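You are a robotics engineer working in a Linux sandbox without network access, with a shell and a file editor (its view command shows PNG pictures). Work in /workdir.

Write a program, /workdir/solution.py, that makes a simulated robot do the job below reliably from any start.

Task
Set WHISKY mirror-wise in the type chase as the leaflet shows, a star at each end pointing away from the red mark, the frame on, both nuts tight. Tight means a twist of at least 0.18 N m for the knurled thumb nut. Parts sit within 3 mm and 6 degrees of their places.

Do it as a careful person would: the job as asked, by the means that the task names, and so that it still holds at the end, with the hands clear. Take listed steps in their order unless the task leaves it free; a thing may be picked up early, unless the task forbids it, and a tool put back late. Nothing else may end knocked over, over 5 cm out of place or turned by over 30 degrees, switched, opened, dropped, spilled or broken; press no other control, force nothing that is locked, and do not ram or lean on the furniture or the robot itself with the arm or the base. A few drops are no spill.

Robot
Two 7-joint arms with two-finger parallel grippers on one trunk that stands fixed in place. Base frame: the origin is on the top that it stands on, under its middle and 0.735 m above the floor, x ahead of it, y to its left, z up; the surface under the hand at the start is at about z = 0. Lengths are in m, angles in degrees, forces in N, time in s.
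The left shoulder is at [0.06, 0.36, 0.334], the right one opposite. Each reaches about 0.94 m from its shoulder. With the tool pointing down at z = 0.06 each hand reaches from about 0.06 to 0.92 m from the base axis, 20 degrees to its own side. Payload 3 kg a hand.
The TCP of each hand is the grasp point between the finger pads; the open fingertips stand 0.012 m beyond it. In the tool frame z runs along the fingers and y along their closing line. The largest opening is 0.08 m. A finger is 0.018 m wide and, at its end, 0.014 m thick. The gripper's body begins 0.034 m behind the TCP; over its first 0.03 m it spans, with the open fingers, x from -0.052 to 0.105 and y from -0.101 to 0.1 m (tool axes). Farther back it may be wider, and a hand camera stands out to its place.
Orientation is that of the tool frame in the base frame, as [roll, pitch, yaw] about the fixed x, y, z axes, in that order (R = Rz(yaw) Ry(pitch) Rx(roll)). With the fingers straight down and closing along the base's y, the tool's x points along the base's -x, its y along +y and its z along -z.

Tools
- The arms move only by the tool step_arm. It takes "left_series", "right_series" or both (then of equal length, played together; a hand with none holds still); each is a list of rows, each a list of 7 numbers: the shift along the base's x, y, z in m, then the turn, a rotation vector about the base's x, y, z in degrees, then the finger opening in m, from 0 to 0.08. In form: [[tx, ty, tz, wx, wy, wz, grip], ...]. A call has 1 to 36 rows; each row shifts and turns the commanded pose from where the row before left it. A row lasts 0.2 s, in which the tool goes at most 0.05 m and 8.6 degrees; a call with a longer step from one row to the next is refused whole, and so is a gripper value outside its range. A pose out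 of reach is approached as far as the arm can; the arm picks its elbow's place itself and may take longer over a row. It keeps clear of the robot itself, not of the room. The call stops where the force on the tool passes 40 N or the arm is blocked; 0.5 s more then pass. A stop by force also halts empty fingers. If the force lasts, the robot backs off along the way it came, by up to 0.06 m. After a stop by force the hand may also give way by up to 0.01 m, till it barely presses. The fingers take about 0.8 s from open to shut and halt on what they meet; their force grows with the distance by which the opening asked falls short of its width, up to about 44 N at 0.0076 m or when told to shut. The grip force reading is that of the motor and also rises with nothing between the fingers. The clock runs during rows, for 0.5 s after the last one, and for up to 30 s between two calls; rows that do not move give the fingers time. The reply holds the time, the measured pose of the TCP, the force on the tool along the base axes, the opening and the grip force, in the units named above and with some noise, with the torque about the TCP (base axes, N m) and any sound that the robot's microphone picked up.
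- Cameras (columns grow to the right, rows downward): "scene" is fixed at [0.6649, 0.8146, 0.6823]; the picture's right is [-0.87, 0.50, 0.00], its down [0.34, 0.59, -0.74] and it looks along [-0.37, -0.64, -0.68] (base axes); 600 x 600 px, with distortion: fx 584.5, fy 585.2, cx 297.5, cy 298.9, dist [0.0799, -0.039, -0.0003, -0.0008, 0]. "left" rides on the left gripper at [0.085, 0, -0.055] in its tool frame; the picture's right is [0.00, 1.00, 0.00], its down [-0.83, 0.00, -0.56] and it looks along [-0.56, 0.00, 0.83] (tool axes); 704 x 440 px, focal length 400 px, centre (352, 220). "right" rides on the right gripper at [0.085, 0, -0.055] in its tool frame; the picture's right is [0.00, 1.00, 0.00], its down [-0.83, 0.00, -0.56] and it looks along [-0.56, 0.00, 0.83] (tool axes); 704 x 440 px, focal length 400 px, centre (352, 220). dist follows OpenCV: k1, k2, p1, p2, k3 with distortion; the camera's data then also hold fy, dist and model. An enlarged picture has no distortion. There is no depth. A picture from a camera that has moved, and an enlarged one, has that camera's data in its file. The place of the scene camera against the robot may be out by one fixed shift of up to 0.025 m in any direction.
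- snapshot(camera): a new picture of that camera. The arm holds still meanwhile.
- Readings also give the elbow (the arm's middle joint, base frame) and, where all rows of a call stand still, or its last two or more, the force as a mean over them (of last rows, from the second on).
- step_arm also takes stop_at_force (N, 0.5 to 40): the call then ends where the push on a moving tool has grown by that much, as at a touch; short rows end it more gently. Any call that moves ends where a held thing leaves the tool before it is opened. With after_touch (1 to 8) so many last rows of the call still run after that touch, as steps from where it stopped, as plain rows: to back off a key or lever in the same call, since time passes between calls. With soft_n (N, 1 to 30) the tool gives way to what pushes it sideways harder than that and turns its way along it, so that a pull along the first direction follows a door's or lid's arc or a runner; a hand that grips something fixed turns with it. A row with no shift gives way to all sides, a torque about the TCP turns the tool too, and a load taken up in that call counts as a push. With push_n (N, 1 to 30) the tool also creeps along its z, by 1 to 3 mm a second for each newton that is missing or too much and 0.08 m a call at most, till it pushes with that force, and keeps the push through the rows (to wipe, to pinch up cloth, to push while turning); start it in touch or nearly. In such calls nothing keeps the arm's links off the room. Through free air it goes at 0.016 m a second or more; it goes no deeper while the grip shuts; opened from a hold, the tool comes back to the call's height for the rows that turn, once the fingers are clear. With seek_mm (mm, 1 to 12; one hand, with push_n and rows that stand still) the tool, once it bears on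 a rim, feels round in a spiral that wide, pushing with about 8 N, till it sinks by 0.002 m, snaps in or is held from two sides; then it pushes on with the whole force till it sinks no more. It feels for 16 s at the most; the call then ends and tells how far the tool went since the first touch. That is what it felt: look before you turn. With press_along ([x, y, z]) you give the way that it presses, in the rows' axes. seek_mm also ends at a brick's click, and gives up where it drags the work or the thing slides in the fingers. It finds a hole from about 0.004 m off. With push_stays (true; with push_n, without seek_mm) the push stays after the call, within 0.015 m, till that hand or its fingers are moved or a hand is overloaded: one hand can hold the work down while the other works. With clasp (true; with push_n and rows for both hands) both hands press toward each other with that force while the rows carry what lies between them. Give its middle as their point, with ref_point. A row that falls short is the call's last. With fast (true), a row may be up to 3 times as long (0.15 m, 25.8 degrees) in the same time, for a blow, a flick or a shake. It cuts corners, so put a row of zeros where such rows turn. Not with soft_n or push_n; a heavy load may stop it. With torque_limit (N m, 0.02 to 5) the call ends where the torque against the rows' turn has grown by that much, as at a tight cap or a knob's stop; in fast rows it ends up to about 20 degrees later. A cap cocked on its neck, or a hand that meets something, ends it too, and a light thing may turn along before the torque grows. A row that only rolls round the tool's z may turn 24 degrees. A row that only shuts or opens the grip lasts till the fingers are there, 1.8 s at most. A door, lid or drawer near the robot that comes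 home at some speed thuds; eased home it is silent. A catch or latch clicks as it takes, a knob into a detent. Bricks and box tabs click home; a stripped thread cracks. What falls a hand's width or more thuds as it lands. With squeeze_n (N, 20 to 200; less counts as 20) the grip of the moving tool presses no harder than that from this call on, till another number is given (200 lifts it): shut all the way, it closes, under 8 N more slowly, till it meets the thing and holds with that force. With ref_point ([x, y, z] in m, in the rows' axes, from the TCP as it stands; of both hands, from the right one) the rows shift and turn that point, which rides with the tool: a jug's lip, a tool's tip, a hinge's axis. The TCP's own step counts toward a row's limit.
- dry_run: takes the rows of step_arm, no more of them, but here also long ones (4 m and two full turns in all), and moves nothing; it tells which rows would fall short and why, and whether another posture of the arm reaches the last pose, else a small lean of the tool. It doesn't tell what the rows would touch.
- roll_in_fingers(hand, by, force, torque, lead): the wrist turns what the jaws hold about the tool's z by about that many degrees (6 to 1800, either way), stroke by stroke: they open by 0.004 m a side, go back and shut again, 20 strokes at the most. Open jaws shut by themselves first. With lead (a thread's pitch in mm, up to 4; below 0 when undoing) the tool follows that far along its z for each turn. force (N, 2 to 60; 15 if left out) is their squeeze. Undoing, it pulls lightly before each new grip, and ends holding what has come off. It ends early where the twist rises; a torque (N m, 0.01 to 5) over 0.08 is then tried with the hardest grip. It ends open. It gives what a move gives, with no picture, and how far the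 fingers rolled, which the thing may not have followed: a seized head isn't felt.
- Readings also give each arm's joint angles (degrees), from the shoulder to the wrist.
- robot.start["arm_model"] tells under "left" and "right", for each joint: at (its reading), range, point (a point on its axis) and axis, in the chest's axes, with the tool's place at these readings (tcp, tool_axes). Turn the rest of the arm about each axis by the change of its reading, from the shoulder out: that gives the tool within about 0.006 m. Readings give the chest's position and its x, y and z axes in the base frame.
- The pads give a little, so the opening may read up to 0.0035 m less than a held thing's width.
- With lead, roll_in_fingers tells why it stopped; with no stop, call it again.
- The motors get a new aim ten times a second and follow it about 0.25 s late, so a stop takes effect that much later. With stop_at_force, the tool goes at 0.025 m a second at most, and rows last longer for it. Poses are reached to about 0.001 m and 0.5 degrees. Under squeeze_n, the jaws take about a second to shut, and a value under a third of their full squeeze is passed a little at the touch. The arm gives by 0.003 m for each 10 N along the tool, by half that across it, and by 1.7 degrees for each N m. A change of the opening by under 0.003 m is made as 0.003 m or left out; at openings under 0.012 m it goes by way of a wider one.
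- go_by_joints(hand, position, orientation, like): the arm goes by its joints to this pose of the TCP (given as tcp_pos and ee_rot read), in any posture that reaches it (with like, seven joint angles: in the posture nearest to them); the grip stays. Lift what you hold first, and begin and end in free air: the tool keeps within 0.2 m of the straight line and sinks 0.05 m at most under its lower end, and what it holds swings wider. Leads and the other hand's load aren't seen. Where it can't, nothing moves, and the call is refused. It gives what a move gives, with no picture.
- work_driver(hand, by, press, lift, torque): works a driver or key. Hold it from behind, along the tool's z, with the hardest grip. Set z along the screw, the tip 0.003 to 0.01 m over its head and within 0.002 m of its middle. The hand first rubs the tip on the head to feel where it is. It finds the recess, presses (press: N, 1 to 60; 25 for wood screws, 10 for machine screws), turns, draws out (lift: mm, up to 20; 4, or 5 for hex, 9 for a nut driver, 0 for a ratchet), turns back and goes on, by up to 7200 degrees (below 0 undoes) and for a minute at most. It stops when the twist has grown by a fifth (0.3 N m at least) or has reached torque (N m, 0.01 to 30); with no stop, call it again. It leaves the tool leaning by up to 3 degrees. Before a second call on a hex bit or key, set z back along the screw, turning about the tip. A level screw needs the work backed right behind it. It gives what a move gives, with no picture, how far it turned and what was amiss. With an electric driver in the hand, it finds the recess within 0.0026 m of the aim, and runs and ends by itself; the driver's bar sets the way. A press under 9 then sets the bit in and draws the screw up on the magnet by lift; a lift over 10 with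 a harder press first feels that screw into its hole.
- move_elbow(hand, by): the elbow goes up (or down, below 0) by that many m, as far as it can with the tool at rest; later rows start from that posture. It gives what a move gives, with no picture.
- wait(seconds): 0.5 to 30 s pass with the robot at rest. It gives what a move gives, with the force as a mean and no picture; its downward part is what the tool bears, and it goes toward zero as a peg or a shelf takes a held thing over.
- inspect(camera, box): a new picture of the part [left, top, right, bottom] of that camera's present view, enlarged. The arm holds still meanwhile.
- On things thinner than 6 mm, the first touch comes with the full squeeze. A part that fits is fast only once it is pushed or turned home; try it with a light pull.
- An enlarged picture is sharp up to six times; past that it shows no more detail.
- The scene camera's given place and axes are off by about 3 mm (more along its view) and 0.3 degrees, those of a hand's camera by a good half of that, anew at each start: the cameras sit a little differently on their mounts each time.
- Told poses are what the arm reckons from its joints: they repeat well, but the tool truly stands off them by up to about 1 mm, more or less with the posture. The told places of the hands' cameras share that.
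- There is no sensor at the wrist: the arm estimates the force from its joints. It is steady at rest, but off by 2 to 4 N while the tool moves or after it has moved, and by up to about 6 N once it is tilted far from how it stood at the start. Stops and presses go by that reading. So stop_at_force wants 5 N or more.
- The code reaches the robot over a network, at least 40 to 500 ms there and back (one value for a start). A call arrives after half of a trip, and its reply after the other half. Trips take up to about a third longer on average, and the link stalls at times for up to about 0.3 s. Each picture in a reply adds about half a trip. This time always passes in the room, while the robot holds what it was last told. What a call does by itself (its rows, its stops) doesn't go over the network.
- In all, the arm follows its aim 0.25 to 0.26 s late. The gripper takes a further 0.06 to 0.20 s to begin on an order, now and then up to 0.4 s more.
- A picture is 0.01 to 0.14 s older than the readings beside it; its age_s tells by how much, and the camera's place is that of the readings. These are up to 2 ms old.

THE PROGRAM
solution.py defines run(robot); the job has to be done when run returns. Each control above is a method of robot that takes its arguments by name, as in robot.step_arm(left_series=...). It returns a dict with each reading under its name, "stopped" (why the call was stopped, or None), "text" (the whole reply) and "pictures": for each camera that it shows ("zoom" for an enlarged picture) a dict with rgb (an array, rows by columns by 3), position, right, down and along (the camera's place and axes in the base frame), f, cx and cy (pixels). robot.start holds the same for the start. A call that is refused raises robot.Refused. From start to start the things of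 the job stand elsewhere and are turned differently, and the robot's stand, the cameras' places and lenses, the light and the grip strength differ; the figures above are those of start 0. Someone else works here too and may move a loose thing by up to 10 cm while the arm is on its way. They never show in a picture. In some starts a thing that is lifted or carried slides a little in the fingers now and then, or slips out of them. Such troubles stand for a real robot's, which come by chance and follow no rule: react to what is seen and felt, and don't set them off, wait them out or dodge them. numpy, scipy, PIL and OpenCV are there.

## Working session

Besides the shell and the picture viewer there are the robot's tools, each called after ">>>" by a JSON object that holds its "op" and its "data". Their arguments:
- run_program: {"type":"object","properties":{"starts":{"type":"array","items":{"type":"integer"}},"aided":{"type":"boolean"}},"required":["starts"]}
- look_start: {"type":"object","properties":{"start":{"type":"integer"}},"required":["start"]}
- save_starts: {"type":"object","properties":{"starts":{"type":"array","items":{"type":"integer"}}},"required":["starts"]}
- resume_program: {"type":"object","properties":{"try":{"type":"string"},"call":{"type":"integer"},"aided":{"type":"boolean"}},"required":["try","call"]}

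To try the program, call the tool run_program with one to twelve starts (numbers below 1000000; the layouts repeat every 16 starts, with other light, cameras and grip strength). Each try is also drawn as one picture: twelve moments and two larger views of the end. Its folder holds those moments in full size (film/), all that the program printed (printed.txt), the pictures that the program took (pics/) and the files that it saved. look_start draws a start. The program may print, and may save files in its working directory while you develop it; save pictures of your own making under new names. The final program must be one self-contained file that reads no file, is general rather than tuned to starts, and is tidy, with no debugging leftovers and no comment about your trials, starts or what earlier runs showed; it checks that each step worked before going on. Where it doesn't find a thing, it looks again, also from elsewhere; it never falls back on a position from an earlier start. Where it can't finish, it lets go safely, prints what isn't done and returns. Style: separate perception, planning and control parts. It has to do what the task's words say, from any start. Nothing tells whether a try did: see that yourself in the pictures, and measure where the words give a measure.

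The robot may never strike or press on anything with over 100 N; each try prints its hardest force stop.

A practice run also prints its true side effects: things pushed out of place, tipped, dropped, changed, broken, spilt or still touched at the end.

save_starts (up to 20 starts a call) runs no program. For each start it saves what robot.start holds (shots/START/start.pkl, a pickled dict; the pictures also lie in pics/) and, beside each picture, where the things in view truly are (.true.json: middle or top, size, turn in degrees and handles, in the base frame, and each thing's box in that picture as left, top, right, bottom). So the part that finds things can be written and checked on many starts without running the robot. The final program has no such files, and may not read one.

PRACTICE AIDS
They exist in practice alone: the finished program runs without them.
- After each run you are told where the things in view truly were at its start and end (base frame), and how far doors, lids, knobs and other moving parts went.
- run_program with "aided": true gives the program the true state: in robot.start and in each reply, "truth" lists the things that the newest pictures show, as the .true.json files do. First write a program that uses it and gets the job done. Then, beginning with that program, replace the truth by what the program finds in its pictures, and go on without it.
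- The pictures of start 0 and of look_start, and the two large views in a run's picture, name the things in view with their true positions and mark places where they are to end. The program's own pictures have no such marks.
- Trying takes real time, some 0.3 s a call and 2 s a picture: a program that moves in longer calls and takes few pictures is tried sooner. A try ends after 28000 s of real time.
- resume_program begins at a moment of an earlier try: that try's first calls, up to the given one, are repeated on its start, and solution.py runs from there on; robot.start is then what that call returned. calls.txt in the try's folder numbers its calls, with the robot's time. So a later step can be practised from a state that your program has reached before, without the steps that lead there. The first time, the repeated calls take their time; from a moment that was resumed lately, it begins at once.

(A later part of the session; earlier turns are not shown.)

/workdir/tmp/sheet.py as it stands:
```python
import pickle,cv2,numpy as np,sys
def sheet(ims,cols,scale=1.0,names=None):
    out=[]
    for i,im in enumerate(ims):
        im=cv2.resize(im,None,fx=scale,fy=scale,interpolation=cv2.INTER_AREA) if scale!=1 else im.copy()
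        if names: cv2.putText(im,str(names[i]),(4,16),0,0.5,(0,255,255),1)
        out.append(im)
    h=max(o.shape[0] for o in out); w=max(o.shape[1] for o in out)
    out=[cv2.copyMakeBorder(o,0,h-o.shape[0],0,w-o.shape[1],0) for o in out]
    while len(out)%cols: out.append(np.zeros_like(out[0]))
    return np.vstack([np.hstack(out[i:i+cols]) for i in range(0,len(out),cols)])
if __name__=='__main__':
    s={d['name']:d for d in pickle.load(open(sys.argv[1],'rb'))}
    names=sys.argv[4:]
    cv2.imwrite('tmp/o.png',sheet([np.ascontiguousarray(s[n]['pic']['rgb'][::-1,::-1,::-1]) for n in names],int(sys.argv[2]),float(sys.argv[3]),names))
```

```bash
cd /workdir; cat src/d_control.py; cat tmp/lg.py tmp/ed.py; cat src/dev.py
```

```text
# ======================================================================================
# Control
# ======================================================================================

MOST_ROWS = 36
STILL = np.zeros(6)
LIGHT_SQUEEZE, FULL_SQUEEZE = 25.0, 200.0


class Setback(Exception):
    """A step did not work, but may be tried again."""


class NoWay(Setback):
    """A hand cannot get to a pose, but is in free air."""


class Dropped(Setback):
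    """The held part has left the fingers."""


class Stuck(Exception):
    """The job cannot be finished."""


def steps_along(poses, shift, turn):
    """Eased steps along a line of poses, none longer than shift and turn."""
    moves = [difference(a, b) for a, b in zip(poses, poses[1:])]
    costs = [max(np.linalg.norm(move[:3]) / shift, np.linalg.norm(move[3:]) / turn, 1e-6) for move in moves]
    marks = np.r_[0, np.cumsum(costs)]
    if marks[-1] < 0.02:
        return []
    count = int(np.ceil(marks[-1] + 0.7))
    speeds = np.minimum(1, np.minimum(np.arange(count) + 0.7, np.arange(count)[::-1] + 0.6))
    path = [poses[0]]
    for mark in np.cumsum(speeds) / speeds.sum() * marks[-1]:
        leg = min(np.searchsorted(marks, mark), len(moves)) - 1
        path.append(stepped(poses[leg], moves[leg] * (mark - marks[leg]) / costs[leg]))
    return [difference(a, b) for a, b in zip(path, path[1:])]


def roll_steps(angle, pace, sink):
    count = max(1, int(np.ceil(abs(angle) / pace)))
    return [np.array([0, 0, -sink, 0, 0, angle]) / count] * count


class Hand:
    """One arm with its gripper and camera. Both hands share the newest readings."""

    def __init__(self, robot, side, readings):
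        self.robot, self.side, self.readings = robot, side, readings
        chest = np.eye(4)
        chest[:3, :3] = np.transpose(readings["chest axes"])
        chest[:3, 3] = 1000 * np.array(readings["chest position"])
        self.arm = Kinematics(readings["arm_model"][side], chest, self.pose)
        picture = readings["pictures"][side]
        self.size, self.focal = np.array(picture["rgb"].shape[1::-1]), picture["f"]
        self.opening = 80.0
        self.mount, self.calibrated = np.eye(4), False
        self.held, self.held_width = None, 0.0    # the held part has its pose in the tool's axes

    def read(self, name):
        return self.readings[f"{self.side}_{name}"]

    @property
    def pose(self):
        return pose_of(*1000 * np.array(self.read("tcp_pos")), *self.read("ee_rot"))

    @property
    def width(self):
        return 1000 * self.read("width")

    def rows(self, steps, openings=None):
        openings = openings or [self.opening] * len(steps)
        return [[*map(float, step[:3] / 1000), *map(float, step[3:]), opening / 1000]
                for step, opening in zip(steps, openings)]

    def send(self, steps, openings=None, **options):
        """Play steps; the answer is why they were stopped, or None."""
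        rows, stopped = self.rows(steps, openings), None
        while rows and not stopped:
            reply = self.robot.step_arm(**{f"{self.side}_series": rows[:MOST_ROWS]}, **options)
            self.readings.update(reply)
            rows, stopped = rows[MOST_ROWS:], reply["stopped"]
            if self.held and self.width < self.held_width - 4:
                kind, self.held = self.held.kind, None
                raise Dropped(f"the {kind} slipped out of the fingers")
        return stopped

    def can_follow(self, poses):
        """Ask the robot whether the arm can go through some poses."""
        steps = [difference(a, b) for a, b in zip([self.pose, *poses], poses)]
        reply = self.robot.dry_run(**{f"{self.side}_series": self.rows(steps)})
        return not reply.get(f"{self.side} hand would fall short")

    def follow(self, legs):
        """Travel through free air, coming to rest at the end of each leg."""
        steps = []
        for leg in legs:
            part = steps_along(leg, 35.0, 7.5)
            steps += part + [STILL] * bool(part)
        stopped = self.send(steps + [STILL])
        miss = difference(self.pose, legs[-1][-1])
        if stopped:
            raise Setback(f"the {self.side} hand was stopped on its way")
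        if np.linalg.norm(miss[:3]) > 8 or np.linalg.norm(miss[3:]) > 4:
            raise NoWay(f"the {self.side} hand fell short of where it was to go")

    def elbow_aside(self):
        """Whether the elbow has swung well out of the upright plane through shoulder and hand."""
        plane = pose_of(*self.arm.shoulder, yaw=self.arm.polar(self.pose)[0])
        return abs(transform(inverse(plane), 1000 * np.array(self.read("elbow")))[1]) > 90

    def raise_elbow(self):
        if self.elbow_aside():
            with suppress(self.robot.Refused):
                self.readings.update(self.robot.move_elbow(hand=self.side, by=0.3))

    def go_by(self, legs):
        """Follow a route. An elbow that the robot has swung aside is raised as soon as may be."""
        self.raise_elbow()
        poses = [pose for leg in legs for pose in leg[1:]]
        if self.elbow_aside():
            while poses and self.elbow_aside():
                piece, poses = poses[:4], poses[4:]
                self.follow([[self.pose, *piece]])
                self.raise_elbow()
            legs = [[self.pose, *poses]]
        if poses:
            self.follow(legs)
            self.raise_elbow()

    def feel_to(self, goal, pace=4.0, force=8.0):
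        """Go straight and slowly to a pose; the answer is whether something stopped the hand."""
        steps = steps_along([self.pose, goal], pace, 2.0)
        return bool(steps) and bool(self.send(steps + [STILL], stop_at_force=force))

    def settle(self, goal, shift=0.25, turn=0.3, rounds=4):
        """Work off the error that friction in the joints leaves.

        The error that may stay is shift along the closing line and turn about the vertical;
        every other way it is twice as much.
        """
        limits = np.array([2 * shift, shift, 2 * shift, 2 * turn, 2 * turn, turn])
        level = pose_of(yaw=heading_of(goal))[:3, :3]
        for _ in range(rounds):
            miss = difference(self.pose, goal)
            if np.all(np.abs(miss.reshape(2, 3) @ level).ravel() <= limits):
                break
            step = miss - np.clip(miss / 2, -0.35, 0.35)
            if self.send([step / 4] * 4 + [STILL], stop_at_force=8.0):
                break

    def lift(self, z=HOVER):
        if self.pose[2, 3] < z - 2:
            self.send(steps_along([self.pose, at_height(self.pose, z)], 15.0, 5.0) + [STILL])

    def open(self, opening):
        self.held, self.opening = None, float(min(opening, 80.0))
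        self.send([STILL])

    def shut(self):
        self.opening = 0.0
        self.send([STILL, STILL], squeeze_n=FULL_SQUEEZE)

    def seek(self, reach):
        """Feel round in a small spiral till the load sinks into place."""
        self.send([STILL] * 3, push_n=6.0, seek_mm=reach)

    def twist(self, angle, pace, torque, sink=0.0):
        """Turn clockwise about the vertical; the answer is whether the twist stopped the hand."""
        return bool(self.send(roll_steps(-angle, pace, sink) + [STILL], torque_limit=torque))

    def regrip(self, heading, opening, rise=0.0):
        """Open the fingers, turn the wrist back to a heading, and shut them again lightly."""
        steps = roll_steps(wrap(heading - heading_of(self.pose)), 8.0 if rise else 21.0, -rise)
        self.opening = 0.0
        self.send([STILL, *steps, STILL, STILL], [opening] * (len(steps) + 2) + [0.0],
                  squeeze_n=LIGHT_SQUEEZE)

    def tighten(self, angle, torque):
        """Turn with the hardest grip and end open; the answer is whether the torque was reached."""
        reply = self.robot.roll_in_fingers(hand=self.side, by=angle, force=60, torque=torque,
                                           lead=NUT_PITCH)
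        self.readings.update(reply)
        self.opening = self.width
        return "torque asked" in (reply["stopped"] or "")

    def load(self):
        """The held part in the base frame."""
        return Part(self.held.kind, self.pose @ self.held.pose)

    def view_of(self, picture):
        return View(picture, self.mount, finger_boxes(self.pose, self.width + 1), self.calibrated)

    def enlarged(self, low, high):
        box = [int(round(value)) for value in (*low, *high)]
        return self.robot.inspect(camera=self.side, box=box)["pictures"]["zoom"]

    def look(self):
        return self.view_of(self.robot.snapshot(camera=self.side)["pictures"][self.side])

    def look_sharply(self):
        """The whole view at twice the size, joined from its four quarters."""
        half = self.size // 2
        tiles = [[self.enlarged(half * (column, row), half * (column + 1, row + 1))
                  for column in (0, 1)] for row in (0, 1)]
        rgb = np.vstack([np.hstack([tile["rgb"] for tile in row]) for row in tiles])
        return self.view_of(dict(tiles[0][0], rgb=rgb))
import sys,pickle,glob; sys.path.insert(0,'/workdir/tmp')
import sol
from sol import *
from sheet import sheet
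np.set_printoptions(precision=2,suppress=True,linewidth=200)
def load(run):
    f=sorted(glob.glob(f'/workdir/runs/{run}*/log.pkl'))[0]; return pickle.load(open(f,'rb'))
def rgb(v): return cv2.imdecode(np.frombuffer(v['pic']['png'],np.uint8),1)
def view(L,i,mount=None):
    v=L['views'][i]; p=dict(v['pic'],rgb=rgb(v)); o=View(p,v['mount'] if mount is None else mount,[Box(*b) for b in v['hidden']]); o.rgb=p['rgb']; o.id=i; return o
def six(d): return np.r_[d[:3,3],Rotation.from_matrix(d[:3,:3]).as_euler('xyz',degrees=True)]
def part_of(f,key='pose'):
    p=Part(f['kind'],f[key])
    if f.get('members'): p.members=[Part(*m) for m in f['members']]
    return p
def refit(L,k,**kw):
    f=L['fits'][k]; V=[view(L,i) for i in f['views']]
    return V,fit_edges(V,part_of(f),kw.pop('spread',f['spread']),[Box(*b) for b in f['boxes']],**{**f['kw'],**kw})
def overlay(v,fit,scale=1):
    im=cv2.resize(np.ascontiguousarray(v.rgb[...,::-1]),None,fx=scale,fy=scale,interpolation=cv2.INTER_CUBIC)
    for vv,local,t,n,w in fit.matches:
        if vv is not v: continue
        for u,ww in zip(v.project(transform(fit.pose,local))[0],w):
            cv2.circle(im,tuple(np.rint(((u+.5)*scale-.5)*16).astype(int)),20,(0,255,0) if ww>0.4 else (0,0,255),-1,cv2.LINE_AA,4)
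    return np.ascontiguousarray(im[::-1,::-1])
def tname(t):
    n=t['name']
    if 'star' in n and 'type' in n: return 'star'
    if 'letter' in n: return n.split()[2].upper()
    for k in('rest','chase','frame','nut','leaflet'):
        if k in n: return k
def tpose(t):
    k=tname(t); p=pose_of(t['centre'][0]*1e3,t['centre'][1]*1e3,t['foot_top_z'][0]*1e3,yaw=t['yaw'])
    return p@pose_of(y={'chase':-11,'leaflet':-96.5}.get(k,0))
if __name__=='__main__':
    L=load(sys.argv[1]); ims=[]; names=[]
    for a in sys.argv[4:]:
        if a[0]=='v': ims.append(np.ascontiguousarray(rgb(L['views'][int(a[1:])])[::-1,::-1,::-1]))
        else:
            V,f=refit(L,int(a)); ims.append(overlay(V[0],f)); print(a,six(inverse(L['fits'][int(a)]['pose'])@f.pose),f.support)
        names.append(a)
    cv2.imwrite('/workdir/tmp/o.png',sheet(ims,int(sys.argv[2]),float(sys.argv[3]),names))
import os; os.chdir('/workdir')
A,B,C,D,E,V=['src/'+n for n in('a_head.py','b_perception.py','c_planning.py','d_control.py','e_job.py','dev.py')]
def sub(f,a,b,n=1):
    s=open(f).read(); assert s.count(a)>=1,(f,a); open(f,'w').write(s.replace(a,b) if n==0 else s.replace(a,b,n))
def between(f,a,b,new):
    s=open(f).read(); i=s.index(a); j=s.index(b,i) if b else len(s); open(f,'w').write(s[:i]+new+s[j:])
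# ---------------- development hooks (not part of the final program)
import pickle, sys, traceback, time
np.set_printoptions(precision=2, suppress=True, linewidth=200)
LOG = dict(views=[], fits=[], states={}); DEV = dict(truth=[], job=None)

import builtins
_LINES = []
def _log(*a): _LINES.append(' '.join(map(str, a)))
def print(*a):
    _log('PRINT', *a); builtins.print(*a)
def _who(n=2):
    f = sys._getframe(n); names = []
    while f and len(names) < 3:
        if not f.f_code.co_name.startswith(('_', '<')): names.append(f.f_code.co_name)
        f = f.f_back
    return '<'.join(names)
def _tname(t):
    n = t['name']
    if 'star' in n and 'type' in n: return 'star'
    if 'letter' in n: return n.split()[2].upper()
    for k in ('rest', 'chase', 'frame', 'nut', 'leaflet'):
        if k in n: return k
def _tpose(t):
    k = _tname(t); p = pose_of(t['centre'][0]*1e3, t['centre'][1]*1e3, t['foot_top_z'][0]*1e3, yaw=t['yaw'])
    return p @ pose_of(y={'chase': -11, 'leaflet': -96.5}.get(k, 0))
def _six(d): return np.r_[d[:3, 3], Rotation.from_matrix(d[:3, :3]).as_euler('xyz', degrees=True)]
def _vs_truth(kind, pose):
    c = [t for t in DEV['truth'] if _tname(t) == kind]
    if not c: return ''
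    t = min(c, key=lambda t: apart(_tpose(t), pose)); d = _six(inverse(_tpose(t)) @ pose)
    n = 360/PERIOD.get(kind, 360); d[5] = wrap(n*d[5])/n
    return f"truth {d[0]:.1f} {d[1]:.1f} {d[2]:.1f} yaw {d[5]:.1f} tilt {t['tilt']}"
def _flat(p): return p and (p.kind, None if p.pose is None else p.pose.copy(), p.score, [_flat(m) for m in p.members], p.fallen)
def _part(f): return f and Part(f[0], f[1], f[2], tuple(map(_part, f[3])), *f[4:])
def _state(j):
    s = j.scene
    return dict(working=j.hand.side, chase=_flat(s.chase), leaflet=_flat(s.leaflet), rest=_flat(s.rest), loose=[_flat(p) for p in s.loose], standing=list(s.standing),
        hands={k: dict(mount=h.mount, calibrated=h.calibrated, opening=h.opening, held=_flat(h.held), held_width=h.held_width) for k, h in j.hands.items()})
def resumed(robot):
    import base64
    opts = [pickle.loads(base64.b64decode(r)) for r in RESUMES]; now = dict(robot.start)
    if len(opts) > 1:
        at = lambda T: np.array([t['centre'] for t in T if _tname(t) == 'leaflet'][0]); here = at(robot.snapshot(camera='scene')['truth'])
        opts.sort(key=lambda o: np.linalg.norm(at(o[1]['truth']) - here))
    st, start = opts[0]; LOG['start'] = dict(start)
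    start['pictures'] = {k: dict(f=f, rgb=np.zeros((440, 704, 3))) for k, f in start['pictures'].items()}
    robot.start = start; j = Job(robot); s = j.scene; j.hand = j.hands[st['working']]
    j.hands['left'].readings.update(now); j.hands['left'].readings.update(robot.wait(seconds=0.5))
    s.chase, s.leaflet, s.rest, s.loose, s.standing = _part(st['chase']), _part(st['leaflet']), _part(st['rest']), [_part(p) for p in st['loose']], st['standing']
    for k, h in j.hands.items(): vars(h).update(st['hands'][k], held=_part(st['hands'][k]['held']))
    return j
class _Robot:
    def __init__(s, r): s.r = r; s.start = r.start; s.Refused = r.Refused; s.n = 0
    def __getattr__(s, name):
        def call(**kw):
            if DEV['job']: LOG['states'][s.n] = _state(DEV['job'])
            try: rep = getattr(s.r, name)(**kw)
            finally: s.n += 1
            if name == 'dry_run' and any('fall short' in k and v for k, v in rep.items()): _log(f'#{s.n} DRY', len(list(kw.values())[0]), rep['text'][:420].replace('\n', ' | '))
            if rep.get('truth') is not None: DEV['truth'] = rep['truth']
            if rep.get('pictures'): DEV['pic'] = list(rep['pictures'].values())[0]
            return rep
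        return call
_send = Hand.send
def _dev_send(self, steps, openings=None, **o):
    r = '!'
    try:
        r = _send(self, steps, openings, **o); return r
    finally:
        p = self.pose; rel = ''
        ch = DEV['job'].scene.chase if DEV['job'] else None
        if ch is not None and self.held is not None: rel = f"load@chase {_six(inverse(ch.pose) @ self.load().pose)}"
        if r == '!' and 'truth' in self.robot.start:
            t0 = self.robot.r.wait(seconds=1.0); self.robot.n += 1
            rep = self.robot.snapshot(camera='scene'); _log('DROPTRUTH', [(_tname(t), np.round(np.array(t['centre'])*1e3).astype(int).tolist(), t['tilt']) for t in rep['truth'] if t['tilt'] > 3 or np.hypot(t['centre'][0]*1e3-p[0,3], t['centre'][1]*1e3-p[1,3]) < 120])
        _log(f"#{self.robot.n} {self.readings['clock']:.0f}s {self.side[0]} {_who()} n{len(steps)} {p[:3,3]} h{heading_of(p):.1f} p{pitch_of(p):.1f} F{self.read('force')} Tz{self.read('torque')[2]} w{self.width:.1f} q{np.round(self.read('joint angles')).astype(int).tolist()} {rel} {r or ''}")
Hand.send = _dev_send
_look = Hand.view_of
def _dev_look(self, picture):
    v = _look(self, picture); v.id = len(LOG['views']); pic = dict(picture)
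    pic['png'] = cv2.imencode('.png', np.ascontiguousarray(pic.pop('rgb')), [cv2.IMWRITE_PNG_COMPRESSION, 1])[1].tobytes()
    LOG['views'].append(dict(pic=pic, who=_who(), side=self.side, tool=self.pose, width=self.width, mount=self.mount, truth=DEV['truth'], call=self.robot.n,
        held=self.held and (self.held.kind, self.held.pose.copy()), hidden=[tuple(b) for b in v.hidden_by]))
    _log(f"#{self.robot.n} view {v.id} {_who()} f{v.focal:.0f}")
    return v
Hand.view_of = _dev_look
_fit = fit_edges
def fit_edges(views, part, spread, boxes=(), **kw):
    r = _fit(views, part, spread, boxes, **kw); who = _who()
    if not who.startswith(('find_', 'is_up', 'fit_fallen')) or 'find_frame' in who:
        LOG['fits'].append(dict(views=[v.id for v in views], kind=part.kind, pose=part.pose.copy(), spread=spread, boxes=[tuple(b) for b in boxes], kw=kw, who=who, out=r.pose, support=r.support,
            members=[(m.kind, m.pose) for m in getattr(part, 'members', ())]))
        _log(f"   fit{len(LOG['fits'])-1} {part.kind} {who} move {_six(inverse(part.pose) @ r.pose)} support {r.support} {_vs_truth(part.kind, r.pose)}")
    return r
_calibrate = calibrate
def calibrate(*a):
    r = _calibrate(*a); _log('   mount', r and _six(r[0])); return r
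_survey = Job.survey
def _dev_survey(self, *a, **k):
    try: return _survey(self, *a, **k)
    finally:
        s = self.scene
        for p in [s.chase, s.leaflet, *s.loose]:
            if p: _log(f"   seen {p.kind}{' FALLEN' * p.fallen} {p.score:.2f} {_six(p.pose)} {_vs_truth(p.kind, p.pose)}")
Job.survey = _dev_survey
_init = Job.__init__
def _dev_init(self, robot): _init(self, robot); DEV['job'] = self
Job.__init__ = _dev_init
_run = run
def run(robot):
    DEV['truth'] = robot.start.get('truth') or []; t = time.time()
    if 'RESUMES' not in globals(): LOG['start'] = dict(robot.start, pictures={k: p['f'] for k, p in robot.start['pictures'].items()})
    try: globals().get('experiment', _run)(_Robot(robot))
    except Exception: print(traceback.format_exc())
    if DEV['job']:
        LOG['states']['end'] = _state(DEV['job'])
        for p in DEV['job'].scene.chase.members if DEV['job'].scene.chase else (): _log('fitted', p.kind, p.pose is not None and _six(p.pose))
    _log('real time', round(time.time()-t), 'cpu', round(time.process_time()))
    open('log.txt', 'w').write('\n'.join(_LINES)+'\n')
    pickle.dump(LOG, open('log.pkl', 'wb'))

def _nutyaw(hand):
    ts=[t for t in DEV['truth'] if _tname(t)=='nut']
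    return ts and min(ts,key=lambda t:np.hypot(t['centre'][0]*1e3-hand.pose[0,3],t['centre'][1]*1e3-hand.pose[1,3]))['yaw']
```

```bash
cd /workdir; cat src/c_planning.py
```

```text
# ======================================================================================
# Planning
# ======================================================================================

CAMERA_DOWN = 34.0       # the pitch at which a hand's camera looks straight down
CAMERA = pose_of(85, 0, -55, pitch=-CAMERA_DOWN) @ pose_of(yaw=90)    # in the tool's axes
HOVER = 100.0            # height of the TCP for close looks and for travel
FRAME_GRIP_X = 22.0      # the frame is held off its middle, so that one end of its window is in view
STROKE = 80.0            # a nut is turned by this much at a time, so the fingers miss the stars
NUT_GRIP = 15.8          # height of the TCP over the underside of a nut
FINGER_WIDTH, FINGER_TIP = 18.0, 12.0
MOST_GRASPS = 24         # so many grasps on one part are put to the robot

# How far a hand may tip. That brings its forearm low, and the right one lies across the top.
STEEPEST = {"left": 75, "right": 48}

# A way to hold a part: the tool's pose in the part's axes before the fingers shut and after,
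# their opening before and after, and how awkward it is.
Grip = namedtuple("Grip", "aim hold opening width cost")

# A grip by one hand on a part at a pose, and whether the part can then go straight to its place.
Grasp = namedtuple("Grasp", "side pose grip direct")

# A way to leave a load on the top: how poor it is, and the tool's pitch and height.
Release = namedtuple("Release", "cost pitch height")


def tool_pose(position, heading, pitch=0.0):
    """The tool pointing down; heading is the way its camera looks, and pitch lifts the camera."""
    return pose_of(*position, yaw=heading) @ pose_of(pitch=180 + pitch)


def heading_of(tool):
    return np.degrees(np.arctan2(-tool[0, 1], tool[1, 1]))


def pitch_of(tool):
    return np.degrees(np.arctan2(tool[2, 0], -tool[2, 2]))


def camera_over(x, y, z, heading, pitch=CAMERA_DOWN):
    """The tool's pose that puts its camera at a place."""
    return tool_pose((x, y, z), heading, pitch) @ pose_of(*-CAMERA[:3, 3])


class Kinematics:
    """One arm's joints, from the robot's own model. It plans with the elbow upright."""

    def __init__(self, model, chest, tool):
        self.home, self.limits = np.array(model["at"], float), np.array(model["range"], float)
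        self.points = transform(chest, 1000 * np.array(model["point"]))
        self.axes = np.array(model["axis"]) @ chest[:3, :3].T
        self.axes /= np.linalg.norm(self.axes, axis=1, keepdims=True)
        self.tool, self.shoulder = tool, self.points[1]
        self.roll_sense = -np.sign(self.axes[6] @ tool[:3, 2])
        self.limits[3, 0] = max(self.limits[3, 0], 32.0)    # short of the stretched arm

    def forward(self, joints):
        """The tool's pose, and a point and the direction of each joint's axis."""
        turns = Rotation.from_rotvec(self.axes * (joints - self.home)[:, None], degrees=True).as_matrix()
        motion, points, axes = np.eye(4), [], []
        for point, axis, turn in zip(self.points, self.axes, turns):
            points.append(motion[:3, :3] @ point + motion[:3, 3])
            axes.append(motion[:3, :3] @ axis)
            link = np.eye(4)
            link[:3, :3], link[:3, 3] = turn, point - turn @ point
            motion = motion @ link
        return motion @ self.tool, np.array(points), np.array(axes)

    def polar(self, tool):
        """Bearing and distance of a pose from the shoulder, seen from above."""
        x, y = tool[:2, 3] - self.shoulder[:2]
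        return np.degrees(np.arctan2(y, x)), np.hypot(x, y)

    def posture(self, goal):
        """Joint angles for a pose, or None."""
        swing = wrap(self.polar(goal)[0] - self.polar(self.tool)[0])
        joints = self.home.copy()
        joints[0] += np.sign(self.axes[0, 2]) * swing
        joints[6] += self.roll_sense * wrap(heading_of(goal) - heading_of(self.tool) - swing)
        for _ in range(25):
            tool, points, axes = self.forward(joints)
            miss = np.r_[difference(tool, goal), -joints[2]]
            if np.abs(miss).max() < 0.2:
                middle = self.limits[6].mean()
                joints[6] = middle + wrap(joints[6] - middle)
                return joints
            slopes = np.vstack([np.radians(np.cross(axes, tool[:3, 3] - points).T), axes.T, np.eye(7)[2]])
            change = np.linalg.solve(slopes.T @ slopes + 1e-3 * np.eye(7), slopes.T @ miss)
            joints += change * min(1.0, 25 / np.abs(change).max())
        return None

    def roll_room(self, goal):
        """How far the wrist's last joint stays from its stops at a pose."""
        joints = self.posture(goal)
        return -1.0 if joints is None else min(joints[6] - self.limits[6, 0], self.limits[6, 1] - joints[6])

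    def room(self, goal):
        """How far the joints stay from their limits at a pose; below 0 it is out of reach."""
        joints = self.posture(goal)
        if joints is None:
            return -1.0
        room = np.minimum(joints - self.limits[:, 0], self.limits[:, 1] - joints)
        room[3] *= 5     # the elbow may fold nearly all the way
        room[6] -= 8     # the wrist must not come near its stop
        return float(room.min())


def surface_points(box, spacing):
    spans = [np.linspace(low, high, int(np.ceil((high - low) / spacing)) + 1)
             for low, high in zip(box.low, box.high)]
    points = np.stack(np.meshgrid(*spans), axis=-1).reshape(-1, 3)
    return transform(box.pose, points[np.any((points == box.low) | (points == box.high), axis=1)])


@lru_cache(maxsize=None)
def hand_points(opening):
    """Points on the fingers, the gripper, its camera and the wrist, in the tool's axes."""
    tool = np.eye(4)
    body = [block(tool, 44, 202, -34, -103), block(tool, 30, 34, -45, -82, x=-37),
            block(tool, 90, 32, -49, -85, x=67), block(tool, 100, 100, -108, -250)]
    return np.vstack([surface_points(box, 5) for box in finger_boxes(tool, opening)]
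                     + [surface_points(box, 15) for box in body])


def gap_between(points, boxes):
    """The least distance from some points to some boxes."""
    middle = points.mean(axis=0)
    radius, gap = np.linalg.norm(points - middle, axis=1).max(), 100.0

    def distances(box, points):
        local = transform(inverse(box.pose), points)
        return np.linalg.norm(np.maximum(np.maximum(box.low - local, local - box.high), 0), axis=-1)

    for box in boxes:
        if distances(box, middle) < radius + gap:
            gap = min(gap, distances(box, points).min())
    return gap


class Scene:
    """What is known of the things on the top."""

    def __init__(self, shoulders):
        self.chase = self.leaflet = self.rest = None
        self.loose = []      # parts that are yet to be fitted
        self.tried = []      # places where a fallen part has been put down before
        self.standing = [shoulder[:2] for shoulder in shoulders]    # places known to be on the top
        self.pillars = [(np.zeros(2), 70.0, 0.0)]    # the robot's own body: axis, radius, lower end
        self.pillars += [(shoulder[:2], *size) for shoulder in shoulders for size in ((100.0, 0.0), (135.0, 235.0))]

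    def parts(self, but=()):
        parts = [self.chase, self.leaflet, self.rest, *self.loose]
        parts += members_of(self.chase) if self.chase else []
        return [part for part in parts if part and part not in but]

    def boxes(self, but=()):
        return all_boxes(self.parts(but))

    def strangers(self, parts):
        """Those of some parts that stand where nothing was known to be."""
        return [part for part in parts if gap_between(part.pose[None, :3, 3], self.boxes()) > 8]

    def clearance(self, tool, opening, but=(), held=None):
        """How near the hand, with what it holds, comes to the top and to the things on it."""
        points = transform(tool, hand_points(round(opening)))
        if held:
            load = boxes_of(Part(held.kind, tool @ held.pose))
            points = np.vstack([points, *(surface_points(box, 8) for box in load)])
        return min(points[:, 2].min() + 5, gap_between(points, self.boxes(but)))

    def body_gap(self, tool):
        """How near the hand comes to the robot's own body."""
        points = transform(tool, hand_points(80))
        return min(np.maximum(np.linalg.norm(points[:, :2] - axis, axis=1) - radius, low - points[:, 2]).min()
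                   for axis, radius, low in self.pillars)


def slot_of(index):
    """The pose of a type in the chase's axes, with the line packed against the right end."""
    taken = sum(TYPE_WIDTH[kind] for kind in LINE[:index])
    x = POCKET[0] / 2 - taken - TYPE_WIDTH[LINE[index]] / 2
    return pose_of(x, 0, POCKET_FLOOR)


def plan_members():
    """All that goes into the chase, in the leaflet's order."""
    return [*(Part(kind, slot_of(index)) for index, kind in enumerate(LINE)),
            Part("frame", pose_of(0.3, 0, FRAME_SEAT)),
            *(Part("nut", pose_of(side * STUD_X, 0, NUT_SEAT)) for side in (1, -1))]


def swing_between(arm, start, goal, roll, lead):
    """Poses on an arc round the shoulder, with the wrist turning the way that its stop allows.

    With a lead of 1 the wrist turns first, with -1 last, and with 0 all the way along.
    """
    (bearing, radius), (end_bearing, end_radius) = arm.polar(start), arm.polar(goal)
    swing = wrap(end_bearing - bearing)
    expected = swing + arm.roll_sense * (arm.posture(goal)[6] - roll)
    turn = expected + wrap(heading_of(goal) - heading_of(start) - expected)
    first = np.array([bearing, radius, start[2, 3], heading_of(start), pitch_of(start)])
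    change = np.array([swing, end_radius - radius, goal[2, 3] - start[2, 3], turn,
                       pitch_of(goal) - pitch_of(start)])
    poses = []
    for share in np.linspace(0, 1, 13)[1:-1]:
        shares = share + lead * min(share, 1 - share) * np.array([-1, -1, -1, 1, 1])
        bearing, radius, z, heading, pitch = first + shares * change
        spot = transform(pose_of(*arm.shoulder[:2], z, yaw=bearing), (radius, 0, 0))
        poses.append(tool_pose(spot, heading, pitch))
    return [start, *poses, goal]


def backed_out(scene, tool, distance):
    """A pose that is near the robot's body, moved out toward the chase."""
    if scene.chase is None or scene.body_gap(tool) > 40:
        return tool
    way = (scene.chase.pose - tool)[:2, 3]
    return pose_of(*distance * way / np.linalg.norm(way)) @ tool


def plan_routes(arm, scene, start, roll, goal, opening, held=None):
    """Ways from one pose to another that miss the things on the top; each is a list of legs.

    In the last ones a tipped hand is first set upright.
    """
    allowed = min(12.0, *(scene.clearance(end, opening, held=held) - 1 for end in (start, goal)))
    cramped = min(scene.body_gap(start), scene.body_gap(goal)) <= 40
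    starts = [start] + [tool_pose(start[:3, 3], heading_of(start))] * int(abs(pitch_of(start)) > 10)
    for begin, distance, lead in product(starts, (0, 70, 140) if cramped else (0,), (0, 1, -1)):
        for height in (HOVER - 5, 160, 240, 330):
            first, last = (at_height(end, max(end[2, 3], height)) for end in (begin, goal))
            ends = [backed_out(scene, end, distance) for end in (first, last)]
            if arm.posture(ends[1]) is None:
                continue
            arc = [first, *swing_between(arm, *ends, roll, lead), last]
            if all(arm.room(pose) > -0.5 for pose in arc[3:-2:2]) and all(
                    scene.clearance(pose, opening, held=held) >= allowed for pose in arc):
                yield [[start, first], arc, [last, goal]]
                break


@lru_cache(maxsize=None)
def grips_for(kind):
    """The ways to hold an upright part.

    As the fingers shut, they turn a type that is taken askew, and draw in a frame that is taken
    from one side.
    """
    if kind == "frame":
        tools = [pose_of(yaw=yaw) @ tool_pose((-FRAME_GRIP_X, 0, 14), 0) for yaw in (0, 180)]
        return [Grip(pose_of(y=y) @ tool, tool, FRAME[1] + 16 + 2 * abs(y), FRAME[1], abs(y))
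                for tool, y in product(tools, (0, 10, -10))]
    grips = []
    for pitch, play in product((0, 15, -15, 30, -30, 45, -45), (18, 8)):
        cost = abs(pitch) + 18 - play
        if kind == "nut":
            tools = [tool_pose((0, 0, NUT_GRIP + abs(pitch) / 15), turn, pitch) for turn in (0, 180)]
            grips += [Grip(tool, tool, 2 * NUT_RADIUS + play, 2 * NUT_RADIUS, cost) for tool in tools]
            continue
        for heading, skew in product((0, 180, 90, 270), (0, 22, -22)):
            sizes = (BODY_DEPTH, TYPE_WIDTH[kind])
            width, length = sizes[::-1] if heading % 180 else sizes
            # The fingers must not stand out on the side where the type's neighbour will be.
            reach = FINGER_WIDTH / 2 + FINGER_TIP * np.sin(np.radians(abs(pitch))) + 2.5
            x = min(0.0, length / 2 - reach) if abs(pitch) < 20 and not heading % 180 else 0.0
            tool = tool_pose((x, 0, 32), heading, pitch)
            span = width * np.cos(np.radians(skew)) + length * np.sin(np.radians(abs(skew)))
            grips.append(Grip(pose_of(yaw=skew) @ tool, tool, span + play, width,
                              cost + 2 * abs(skew) + 5 * bool(heading % 180)))
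    return grips


def handles_of(part):
    """Where a part can be pinched as it lies.

    Each handle is a pose in the part's axes that closes along y, the width there, and how far
    over it the TCP may be.
    """
    if part.kind == "frame":
        rail = (FRAME[1] - WINDOW[1]) / 2
        places = product((0, 30, -30, 65, -65), (0, (FRAME[1] - rail) / 2, (rail - FRAME[1]) / 2))
        return [(pose_of(x, y, FRAME[2] / 2), rail if y else FRAME[1], 11.5) for x, y in places
                if y or abs(part.pose[2, 1]) < 0.2]
    if part.kind == "nut":
        uphill = np.degrees(np.arctan2(part.pose[2, 1], part.pose[2, 0]))
        turns = range(0, 180, 10) if abs(part.pose[2, 2]) > 0.95 else (0,)
        return [(pose_of(z=NUT_HEIGHT / 2, roll=90), NUT_HEIGHT, 20)] + [
            (pose_of(z=NUT_HEIGHT - 4, yaw=uphill + turn), 2 * NUT_RADIUS, 12) for turn in turns]
    width, handles = TYPE_WIDTH[part.kind], []
    for z, depth in ((31, BODY_DEPTH), (22, BODY_DEPTH), (6, FOOT_DEPTH), (0, FOOT_DEPTH)):
        handles += [(pose_of(z=z), depth, 8 + width / 2), (pose_of(z=z, yaw=90), width, 8 + depth / 2)]
    aside = np.cross(part.pose[2, :3], UP)    # level and across the type
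    return handles + [(pose_of(*shift * aside[:2], GLYPH_TOP / 2, roll=90), GLYPH_TOP, 12)
                      for shift in (0, 6, -6)]


@lru_cache(maxsize=None)
def hand_depth(pitch, roll=0, opening=50):
    """How far a tipped hand reaches below its TCP."""
    tool = tool_pose((0, 0, 0), 0, pitch) @ pose_of(roll=roll)
    return -transform(tool, hand_points(opening))[:, 2].min()


def makeshift_grips(part):
    """Ways to hold a part only to move it. It squares itself to the fingers as they shut."""
    tips, plays = list(product((0, -12, -25, 25, 46), [0])), (16, 7)
    if part.kind == "frame":
        tips, plays = list(product([0], (0, 5, -5, 10, -10))), (6,)
    own = boxes_of(Part(part.kind, np.eye(4))) if part.kind in GLYPHS else []
    grips = []
    for (handle, width, most), turn, (pitch, roll) in product(handles_of(part), (0, 180), tips):
        place = part.pose @ handle @ pose_of(yaw=turn)
        tool = tool_pose(place[:3, 3], heading_of(place), pitch) @ pose_of(roll=roll)
        squaring = np.cross(place[:3, 1], tool[:3, 1])
        slope = np.linalg.norm(squaring)
        least = max(0, hand_depth(pitch, roll, round(width + 8)) + 1 - place[2, 3])
        if slope > 0.72 or least > most:
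            continue
        squared = stepped(place, np.r_[0, 0, 0, np.degrees(squaring)]) @ inverse(place) @ part.pose
        for rise in np.linspace(least, most, 2 + int((most - least) / 6)):
            aim, hold = (inverse(pose) @ raised(tool, rise) for pose in (part.pose, squared))
            if gap_between(transform(hold, hand_points(round(width + 2))), own) > 0.2:
                off_middle = np.linalg.norm(hold[:3, 3] - middle_of(part.kind))
                cost = 16 + abs(pitch) / 3 + abs(roll) + 60 * slope + 2 * rise + off_middle / 2
                grips += [Grip(aim, hold, width + play + 0.5 * width * slope, width, cost - play)
                          for play in plays]
    return grips


def reach_at(arm, tool):
    """The joints' room at a pose and at the hovering height over it."""
    room = arm.room(tool)
    return min(room, arm.room(at_height(tool, HOVER))) if room > 0 else room


def spares_leaflet(scene, tool):
    """Whether the forearm, which comes low when the hand tips, stays well before the leaflet."""
    return abs(pitch_of(tool)) < 32 or transform(inverse(scene.leaflet.pose) @ tool, (0, 0, -210))[1] < -200


def room_to_fit(arm, kind, goal, grip):
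    """The joints' room while a part that is held in some way is fitted at a pose."""
    if abs(grip[1, 1]) < 0.9 or abs(pitch_of(grip)) > (1 if kind == "nut" else 20):
        return -1.0
    turns = (-STROKE / 2, STROKE / 2) if kind == "nut" else (0,)
    return min(reach_at(arm, goal @ pose_of(yaw=turn) @ grip) for turn in turns)


def plan_nut_grip(arms, pose):
    """The hand that best turns a nut on its stud, and its tool's pose."""
    grips = [tool_pose((0, 0, NUT_GRIP), heading) for heading in (0, 180)]
    side, grip = max(product(arms, grips),
                     key=lambda way: min(40, room_to_fit(arms[way[0]], "nut", pose, way[1])))
    return side, pose @ grip


def finger_overhang(kind, grip):
    """How far the fingers stand out from a type on the side where its neighbour will be."""
    reach = FINGER_WIDTH / 2 + FINGER_TIP * abs(grip[0, 2])
    return grip[0, 3] + reach - TYPE_WIDTH[kind] / 2


def is_well_held(kind, grip):
    """Whether a part can be fitted as it sits in the fingers."""
    if kind in GLYPHS:
        return abs(pitch_of(grip)) < 25 and finger_overhang(kind, grip) < 1 and 26 < grip[2, 3] < 43
    if kind == "nut":
        return abs(pitch_of(grip)) < 12 and abs(grip[0, 3]) < 6 and 10 < grip[2, 3] < 22
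    return abs(pitch_of(grip)) < 15 and grip[2, 3] > 11


def plan_release(held, steepest):
    """How to leave a load on the top: upright if may be, or else on its side."""
    pitches = np.r_[np.arange(-39, steepest + 1, 3), round(pitch_of(inverse(held.pose)))]
    pitches = np.clip(pitches, -min(50, steepest), steepest)
    up = np.column_stack([np.sin(np.radians(pitches)), 0 * pitches, -np.cos(np.radians(pitches))])
    under = -(up @ np.vstack([corners_of(box) for box in boxes_of(held)]).T).min(axis=1)
    drop = np.maximum(0, np.array([hand_depth(pitch) for pitch in pitches]) + 1.5 - under)
    tilt = np.degrees(np.arccos(np.clip(up @ held.pose[:3, 2], -1, 1)))
    rights_itself = tilt < (50 if held.kind == "nut" else 17)
    per_degree = {"nut": 1 / 3, "frame": 3}.get(held.kind, 1)
    costs = np.where(rights_itself, per_degree * tilt, 80 + 40 * (abs(tilt - 90) > 12))
    costs = costs + np.abs(pitches) / 10 + 2 * drop + 100 * (drop > 15)
    return Release(*min(zip(costs, pitches, under + drop)))


def plan_grasps(arms, scene, part, place, easy=False):
    """The ways to take a part, or only the easy ones, best first.

    The best ones bring it straight to its place or, if it has fallen, let it be stood up.
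    """
    ways = [] if part.fallen else [(grip, twins_of(part), place) for grip in grips_for(part.kind)]
    if part.fallen or part.kind == "frame" and not easy:
        ways += [(grip, [part.pose], None) for grip in makeshift_grips(part)]
    least_room, least_body_gap = (12, 10) if easy else (4, -60)
    ranked = []
    for (grip, poses, goal), side in product(ways, arms):
        cost, end_room = grip.cost, -1.0
        if part.fallen:
            cost += 3 * plan_release(Part(part.kind, inverse(grip.hold)), STEEPEST[side]).cost
        if easy and cost > (100 if part.fallen else 1):
            continue
        if goal is not None:
            end_room = room_to_fit(arms[side], part.kind, scene.chase.pose @ goal, grip.hold)
        for pose in poses:
            tool = pose @ grip.aim
            room = reach_at(arms[side], tool)
            if room < least_room or part.fallen and not spares_leaflet(scene, tool):
                continue
            gap = min(scene.clearance(at_height(tool, z), grip.opening, but=[part])
                      for z in np.linspace(tool[2, 3], HOVER, 3))
            body_gap = min(scene.body_gap(tool), scene.body_gap(at_height(tool, HOVER)))
            if gap < 1.5 or body_gap < least_body_gap:
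                continue
            worth = min(room, 30) / 2 + 3 * min(gap, 12) - cost
            worth += (30 if part.fallen else 8) * (side == "left")
            worth += min(body_gap, 20) + (4 * body_gap - 100) * (body_gap < 0)
            worth += (end_room > 15) * (100 + min(end_room, 30) / 2)
            ranked.append((worth, Grasp(side, pose, grip, end_room > 15)))
    return [grasp for _, grasp in sorted(ranked, key=lambda pair: -pair[0])[:MOST_GRASPS]]


def plan_pick(arms, scene, kind, place):
    """Parts to take, each with a grasp, best first.

    Any fallen part comes first, then the parts of a kind, and at last their neighbours, which
    may be in the way.
    """
    def ways(part, place=None):
        return list(product([part], plan_grasps(arms, scene, part, place)))

    yield from chain(*(ways(part) for part in scene.loose if part.fallen))
    parts = sorted((part for part in scene.loose if part.kind == kind), key=lambda part: -part.score)
    parts = sorted(parts[:2 if kind in ("star", "nut") else 1],
                   key=lambda part: apart(part.pose, scene.chase.pose @ place))
    plans = [ways(part, place) for part in parts if not part.fallen]
    yield from chain(*sorted(filter(None, plans), key=lambda plan: not plan[0][1].direct))
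    for part in parts:
        for other in sorted(scene.loose, key=lambda other: apart(other.pose, part.pose)):
            if (other not in parts and other.kind in (*GLYPHS, "nut")
                    and apart(other.pose, part.pose) < 120):
                yield from ways(other)


def plan_looks(arm, chase):
    """Three poses over one spot of the chase, with the wrist turned differently."""
    bearing, turns = arm.polar(chase)[0], (-70, 0, 70)
    spot = max((transform(chase, (x, 0, HOVER)) for x in (0, 40, 80)),
               key=lambda spot: min(30, arm.room(tool_pose(spot, bearing))))
    looks = [[tool_pose(spot, yaw_of(chase) + across + turn) for turn in turns] for across in (90, -90)]
    return max(looks, key=lambda tools: min(map(arm.roll_room, tools)))


def free_spots(arms, scene):
    """Places on the top that are well clear of everything, the handiest first."""
    middle = pose_of(*np.mean([arm.shoulder for arm in arms.values()], axis=0))
    ranked = []
    for x, y in product(range(-320, 321, 40), range(-280, 1, 40)):
        spot = scene.chase.pose @ pose_of(x, y)
        gap = gap_between(spot[None, :3, 3], scene.boxes())
        if gap >= 30 and on_top(scene, spot):
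            tried = any(apart(spot, other) < 60 for other in scene.tried)
            way = apart(spot, scene.chase.pose) + apart(spot, middle) / 2
            ranked.append(((tried, gap < 50, way), spot))
    return [spot for _, spot in sorted(ranked, key=lambda pair: pair[0])]


def plan_set_downs(arms, scene, side, held, place):
    """Poses of the tool that leave a load on the top; at first those that suit the next step."""
    def tools(steepest):
        _, pitch, height = plan_release(held, steepest)
        offset = transform(tool_pose((0, 0, 0), 0, pitch) @ held.pose, middle_of(held.kind))
        for spot, turn in product(free_spots(arms, scene), (0, 180, 45, 225, -45, 135, 90, 270)):
            over = pose_of(*spot[:2, 3], yaw=arms[side].polar(spot)[0] + turn)
            tool = over @ tool_pose((*-offset[:2], height), 0, pitch)
            if (spares_leaflet(scene, tool) and reach_at(arms[side], tool) >= 20
                    and scene.body_gap(at_height(tool, HOVER)) >= 20
                    and scene.clearance(raised(tool, 5), 50, held=held) >= 7):
                yield tool

    def suits(tool):
        part = Part(held.kind, tool @ held.pose, fallen=True)
        if tilt_of(part.pose) > 60:
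            return bool(plan_grasps(arms, scene, part, None, easy=True))
        grasps = plan_grasps(arms, scene, standing(held, tool), place, easy=True)
        return any(grasp.direct or place is None for grasp in grasps[:1])

    yield from islice(filter(suits, islice(tools(STEEPEST[side]), 150)), 8)
    yield from islice(tools(STEEPEST[side]), 0, 60, 3)
    yield from islice(tools(15), 0, 60, 3)


def standing(held, tool):
    """An upright load as it stands on the top when it is let go."""
    pose = tool @ held.pose
    return Part(held.kind, pose_of(*pose[:2, 3], yaw=yaw_of(pose)))


def on_top(scene, spot):
    """Whether a spot lies among the places where things were seen to stand."""
    corners = cv2.convexHull(np.array(scene.standing, np.float32))
    return cv2.pointPolygonTest(corners, tuple(map(float, spot[:2, 3])), True) > 0
```

```bash
cd /workdir; grep -n "fit1[345][0-9] " runs/044_start55/log.txt | cut -c1-220
```

```text
549:   fit130 chase measure_chase<face_nut<run_nut_down move [-0.15 -0.35 -0.55  0.    0.    0.04] support [0.78 0.91 0.79 0.57 0.87 0.94] truth -0.3 0.2 -0.6 yaw -0.5 tilt 0
550:   fit131 nut measure_member<face_nut<run_nut_down move [ 0.21  0.05 -1.24 -0.18  0.18  0.  ] support [0.7  0.67 0.76 0.43 0.4  0.  ] truth -0.1 -0.6 0.2 yaw -2.5 tilt 0
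565:   fit132 chase measure_chase<face_nut<run_nut_down move [-0.05  0.25 -0.56  0.    0.    0.  ] support [0.79 0.91 0.79 0.57 0.87 0.94] truth -0.3 0.5 -0.6 yaw -0.5 tilt 0
566:   fit133 nut measure_member<face_nut<run_nut_down move [ 0.11  0.04 -1.07 -0.21  0.24 -0.  ] support [0.67 0.69 0.73 0.43 0.37 0.  ] truth 0.2 -0.8 0.1 yaw -7.5 tilt 0
581:   fit134 chase measure_chase<face_nut<run_nut_down move [ 0.09  0.34 -0.39  0.    0.    0.11] support [0.79 0.92 0.79 0.57 0.88 0.94] truth -0.2 0.8 -0.4 yaw -0.4 tilt 0
582:   fit135 nut measure_member<face_nut<run_nut_down move [ 0.08  0.05 -1.1  -0.12  0.28  0.  ] support [0.73 0.68 0.78 0.43 0.43 0.  ] truth 0.5 -1.0 0.2 yaw 4.6 tilt 0
591:   fit136 chase measure_chase<face_nut<tighten_nut move [ 0.04 -0.11 -0.28 -0.    0.   -0.01] support [0.76 0.91 0.72 0.53 0.72 0.94] truth -0.2 0.7 -0.3 yaw -0.4 tilt 0
592:   fit137 nut measure_member<face_nut<tighten_nut move [ 0.09  0.07 -0.68 -0.06  0.33 -0.  ] support [0.71 0.68 0.75 0.44 0.42 0.  ] truth -0.8 -0.5 0.6 yaw 4.6 tilt 0
597:   fit138 nut measure_upright<take<take_any move [ 0.3  -0.04  0.   -0.    0.   -0.  ] support [0.66 0.39 0.65 0.24 0.42 0.  ] truth -1.1 0.3 0.0 yaw -4.0 tilt 0
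604:   fit139 nut measure_load<aim<put_on_nut move [ 0.9   0.21  0.4  -0.    0.67  0.  ] support [0.79 0.78 0.84 0.52 0.51 0.  ] truth 0.1 0.9 1.1 yaw -3.8 tilt 1
605:   fit140 chase measure_chase<aim<put_on_nut move [-0.33 -0.31 -0.36 -0.   -0.   -0.02] support [0.62 0.89 0.68 0.75 0.71 0.9 ] truth -0.5 0.4 -0.4 yaw -0.4 tilt 0
608:   fit141 nut measure_load<aim<put_on_nut move [-0.16  0.18  0.18 -0.    0.03  0.  ] support [0.77 0.79 0.83 0.52 0.5  0.  ] truth 0.3 0.7 0.2 yaw -4.3 tilt 0
609:   fit142 chase measure_chase<aim<put_on_nut move [-0.04  0.01 -0.26  0.   -0.    0.01] support [0.62 0.9  0.72 0.75 0.76 0.91] truth -0.6 0.4 -0.3 yaw -0.4 tilt 0
615:   fit143 nut measure_load<put_on_nut<fit move [-0.03 -0.52 -0.12 -0.    0.5  -0.  ] support [0.76 0.81 0.83 0.54 0.48 0.  ] truth 0.1 0.6 1.1 yaw -4.4 tilt 0
620:   fit144 chase measure_chase<face_nut<put_on_nut move [-3.32 -0.06 -0.23  0.    0.    0.05] support [0.13 0.85 0.57 0.36 0.62 0.78] truth -3.9 0.3 -0.2 yaw -0.3 tilt 0
621:   fit145 nut measure_member<face_nut<put_on_nut move [ 2.41 -0.03 -1.02 -0.03  1.44 -0.  ] support [0.76 0.7  0.82 0.45 0.47 0.  ] truth -1.7 0.7 0.1 yaw 5.7 tilt 0
625:   fit146 chase measure_chase<face_nut<run_nut_down move [-1.98 -0.16 -0.12 -0.    0.   -0.01] support [0.13 0.92 0.77 0.58 0.85 0.89] truth -5.9 0.2 -0.1 yaw -0.3 tilt 0
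626:   fit147 nut measure_member<face_nut<run_nut_down move [ 3.37 -0.05 -0.68  0.15  2.32 -0.  ] support [0.7  0.54 0.76 0.37 0.43 0.  ] truth -2.7 0.4 -0.5 yaw 5.7 tilt 0
641:   fit148 chase measure_chase<face_nut<run_nut_down move [-0.   -0.63 -0.24  0.    0.   -0.22] support [0.   0.92 0.79 0.58 0.86 0.92] truth -3.7 0.2 -0.2 yaw -0.6 tilt 0
642:   fit149 nut measure_member<face_nut<run_nut_down move [ 2.98 -0.04 -0.15 -0.06  1.31 -0.  ] support [0.81 0.76 0.86 0.49 0.53 0.  ] truth -1.4 -0.8 0.2 yaw 0.4 tilt 0
657:   fit150 chase measure_chase<face_nut<run_nut_down move [ 0.    0.19 -0.15 -0.    0.   -0.15] support [0.   0.91 0.78 0.57 0.85 0.92] truth -3.5 0.3 -0.1 yaw 0.3 tilt 0
658:   fit151 nut measure_member<face_nut<run_nut_down move [ 2.19 -0.03 -1.09 -0.06  1.15  0.  ] support [0.78 0.76 0.83 0.49 0.49 0.  ] truth -0.3 -1.7 0.2 yaw -4.7 tilt 0
673:   fit152 chase measure_chase<face_nut<run_nut_down move [-3.5   0.67 -0.23  0.    0.   -0.45] support [0.12 0.9  0.76 0.55 0.84 0.87] truth -6.3 0.3 -0.2 yaw -0.2 tilt 0
674:   fit153 nut measure_member<face_nut<run_nut_down move [-0.2   0.03  1.29  0.04  0.18  0.  ] support [0.39 0.22 0.33 0.18 0.33 0.  ] truth 3.6 -5.0 2.4 yaw -6.2 tilt 0
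686:   fit154 chase confirm<locate_fixtures<survey move [ 6.1   0.46  0.    0.   -0.    0.16] support [0.46 0.68 0.46 0.68 0.44 0.7 ] truth -0.2 0.7 0.0 yaw -0.0 tilt 0
692:   fit155 chase measure_chase<face_nut<run_nut_down move [-0.17 -0.4  -0.19 -0.    0.   -0.12] support [0.67 0.9  0.73 0.72 0.82 0.91] truth -0.4 0.3 -0.2 yaw -0.1 tilt 0
693:   fit156 nut measure_member<face_nut<run_nut_down move [ 0.36 -0.01 -0.26 -0.07  0.69  0.  ] support [0.74 0.73 0.76 0.48 0.51 0.  ] truth -0.4 0.0 0.9 yaw -6.1 tilt 0
708:   fit157 chase measure_chase<face_nut<run_nut_down move [-0.    0.25 -0.3   0.    0.   -0.16] support [0.   0.89 0.77 0.55 0.84 0.9 ] truth -0.4 0.5 -0.3 yaw -0.3 tilt 0
709:   fit158 nut measure_member<face_nut<run_nut_down move [ 0.08 -0.   -1.46 -0.03  0.54 -0.  ] support [0.8  0.86 0.86 0.55 0.51 0.  ] truth -0.2 -0.8 0.4 yaw 3.7 tilt 0
724:   fit159 chase measure_chase<face_nut<run_nut_down move [ 0.38 -0.07 -0.23  0.    0.   -0.  ] support [0.   0.9  0.78 0.55 0.85 0.91] truth -0.0 0.5 -0.2 yaw -0.3 tilt 0
```

```bash
cd /workdir; python3 tmp/lg.py 044_start55 2 1.0 144 146 148 155 157 136
```

```text
144 [-3.32 -0.06 -0.23  0.    0.    0.05] [0.13 0.85 0.57 0.36 0.62 0.78]
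146 [-1.98 -0.16 -0.12 -0.    0.   -0.01] [0.13 0.92 0.77 0.58 0.85 0.89]
148 [-0.   -0.63 -0.24  0.    0.   -0.22] [0.   0.92 0.79 0.58 0.86 0.92]
155 [-0.17 -0.4  -0.19 -0.    0.   -0.12] [0.67 0.9  0.73 0.72 0.82 0.91]
157 [-0.    0.25 -0.3   0.    0.   -0.16] [0.   0.89 0.77 0.55 0.84 0.9 ]
136 [ 0.04 -0.11 -0.28 -0.    0.   -0.01] [0.76 0.91 0.72 0.53 0.72 0.94]
```

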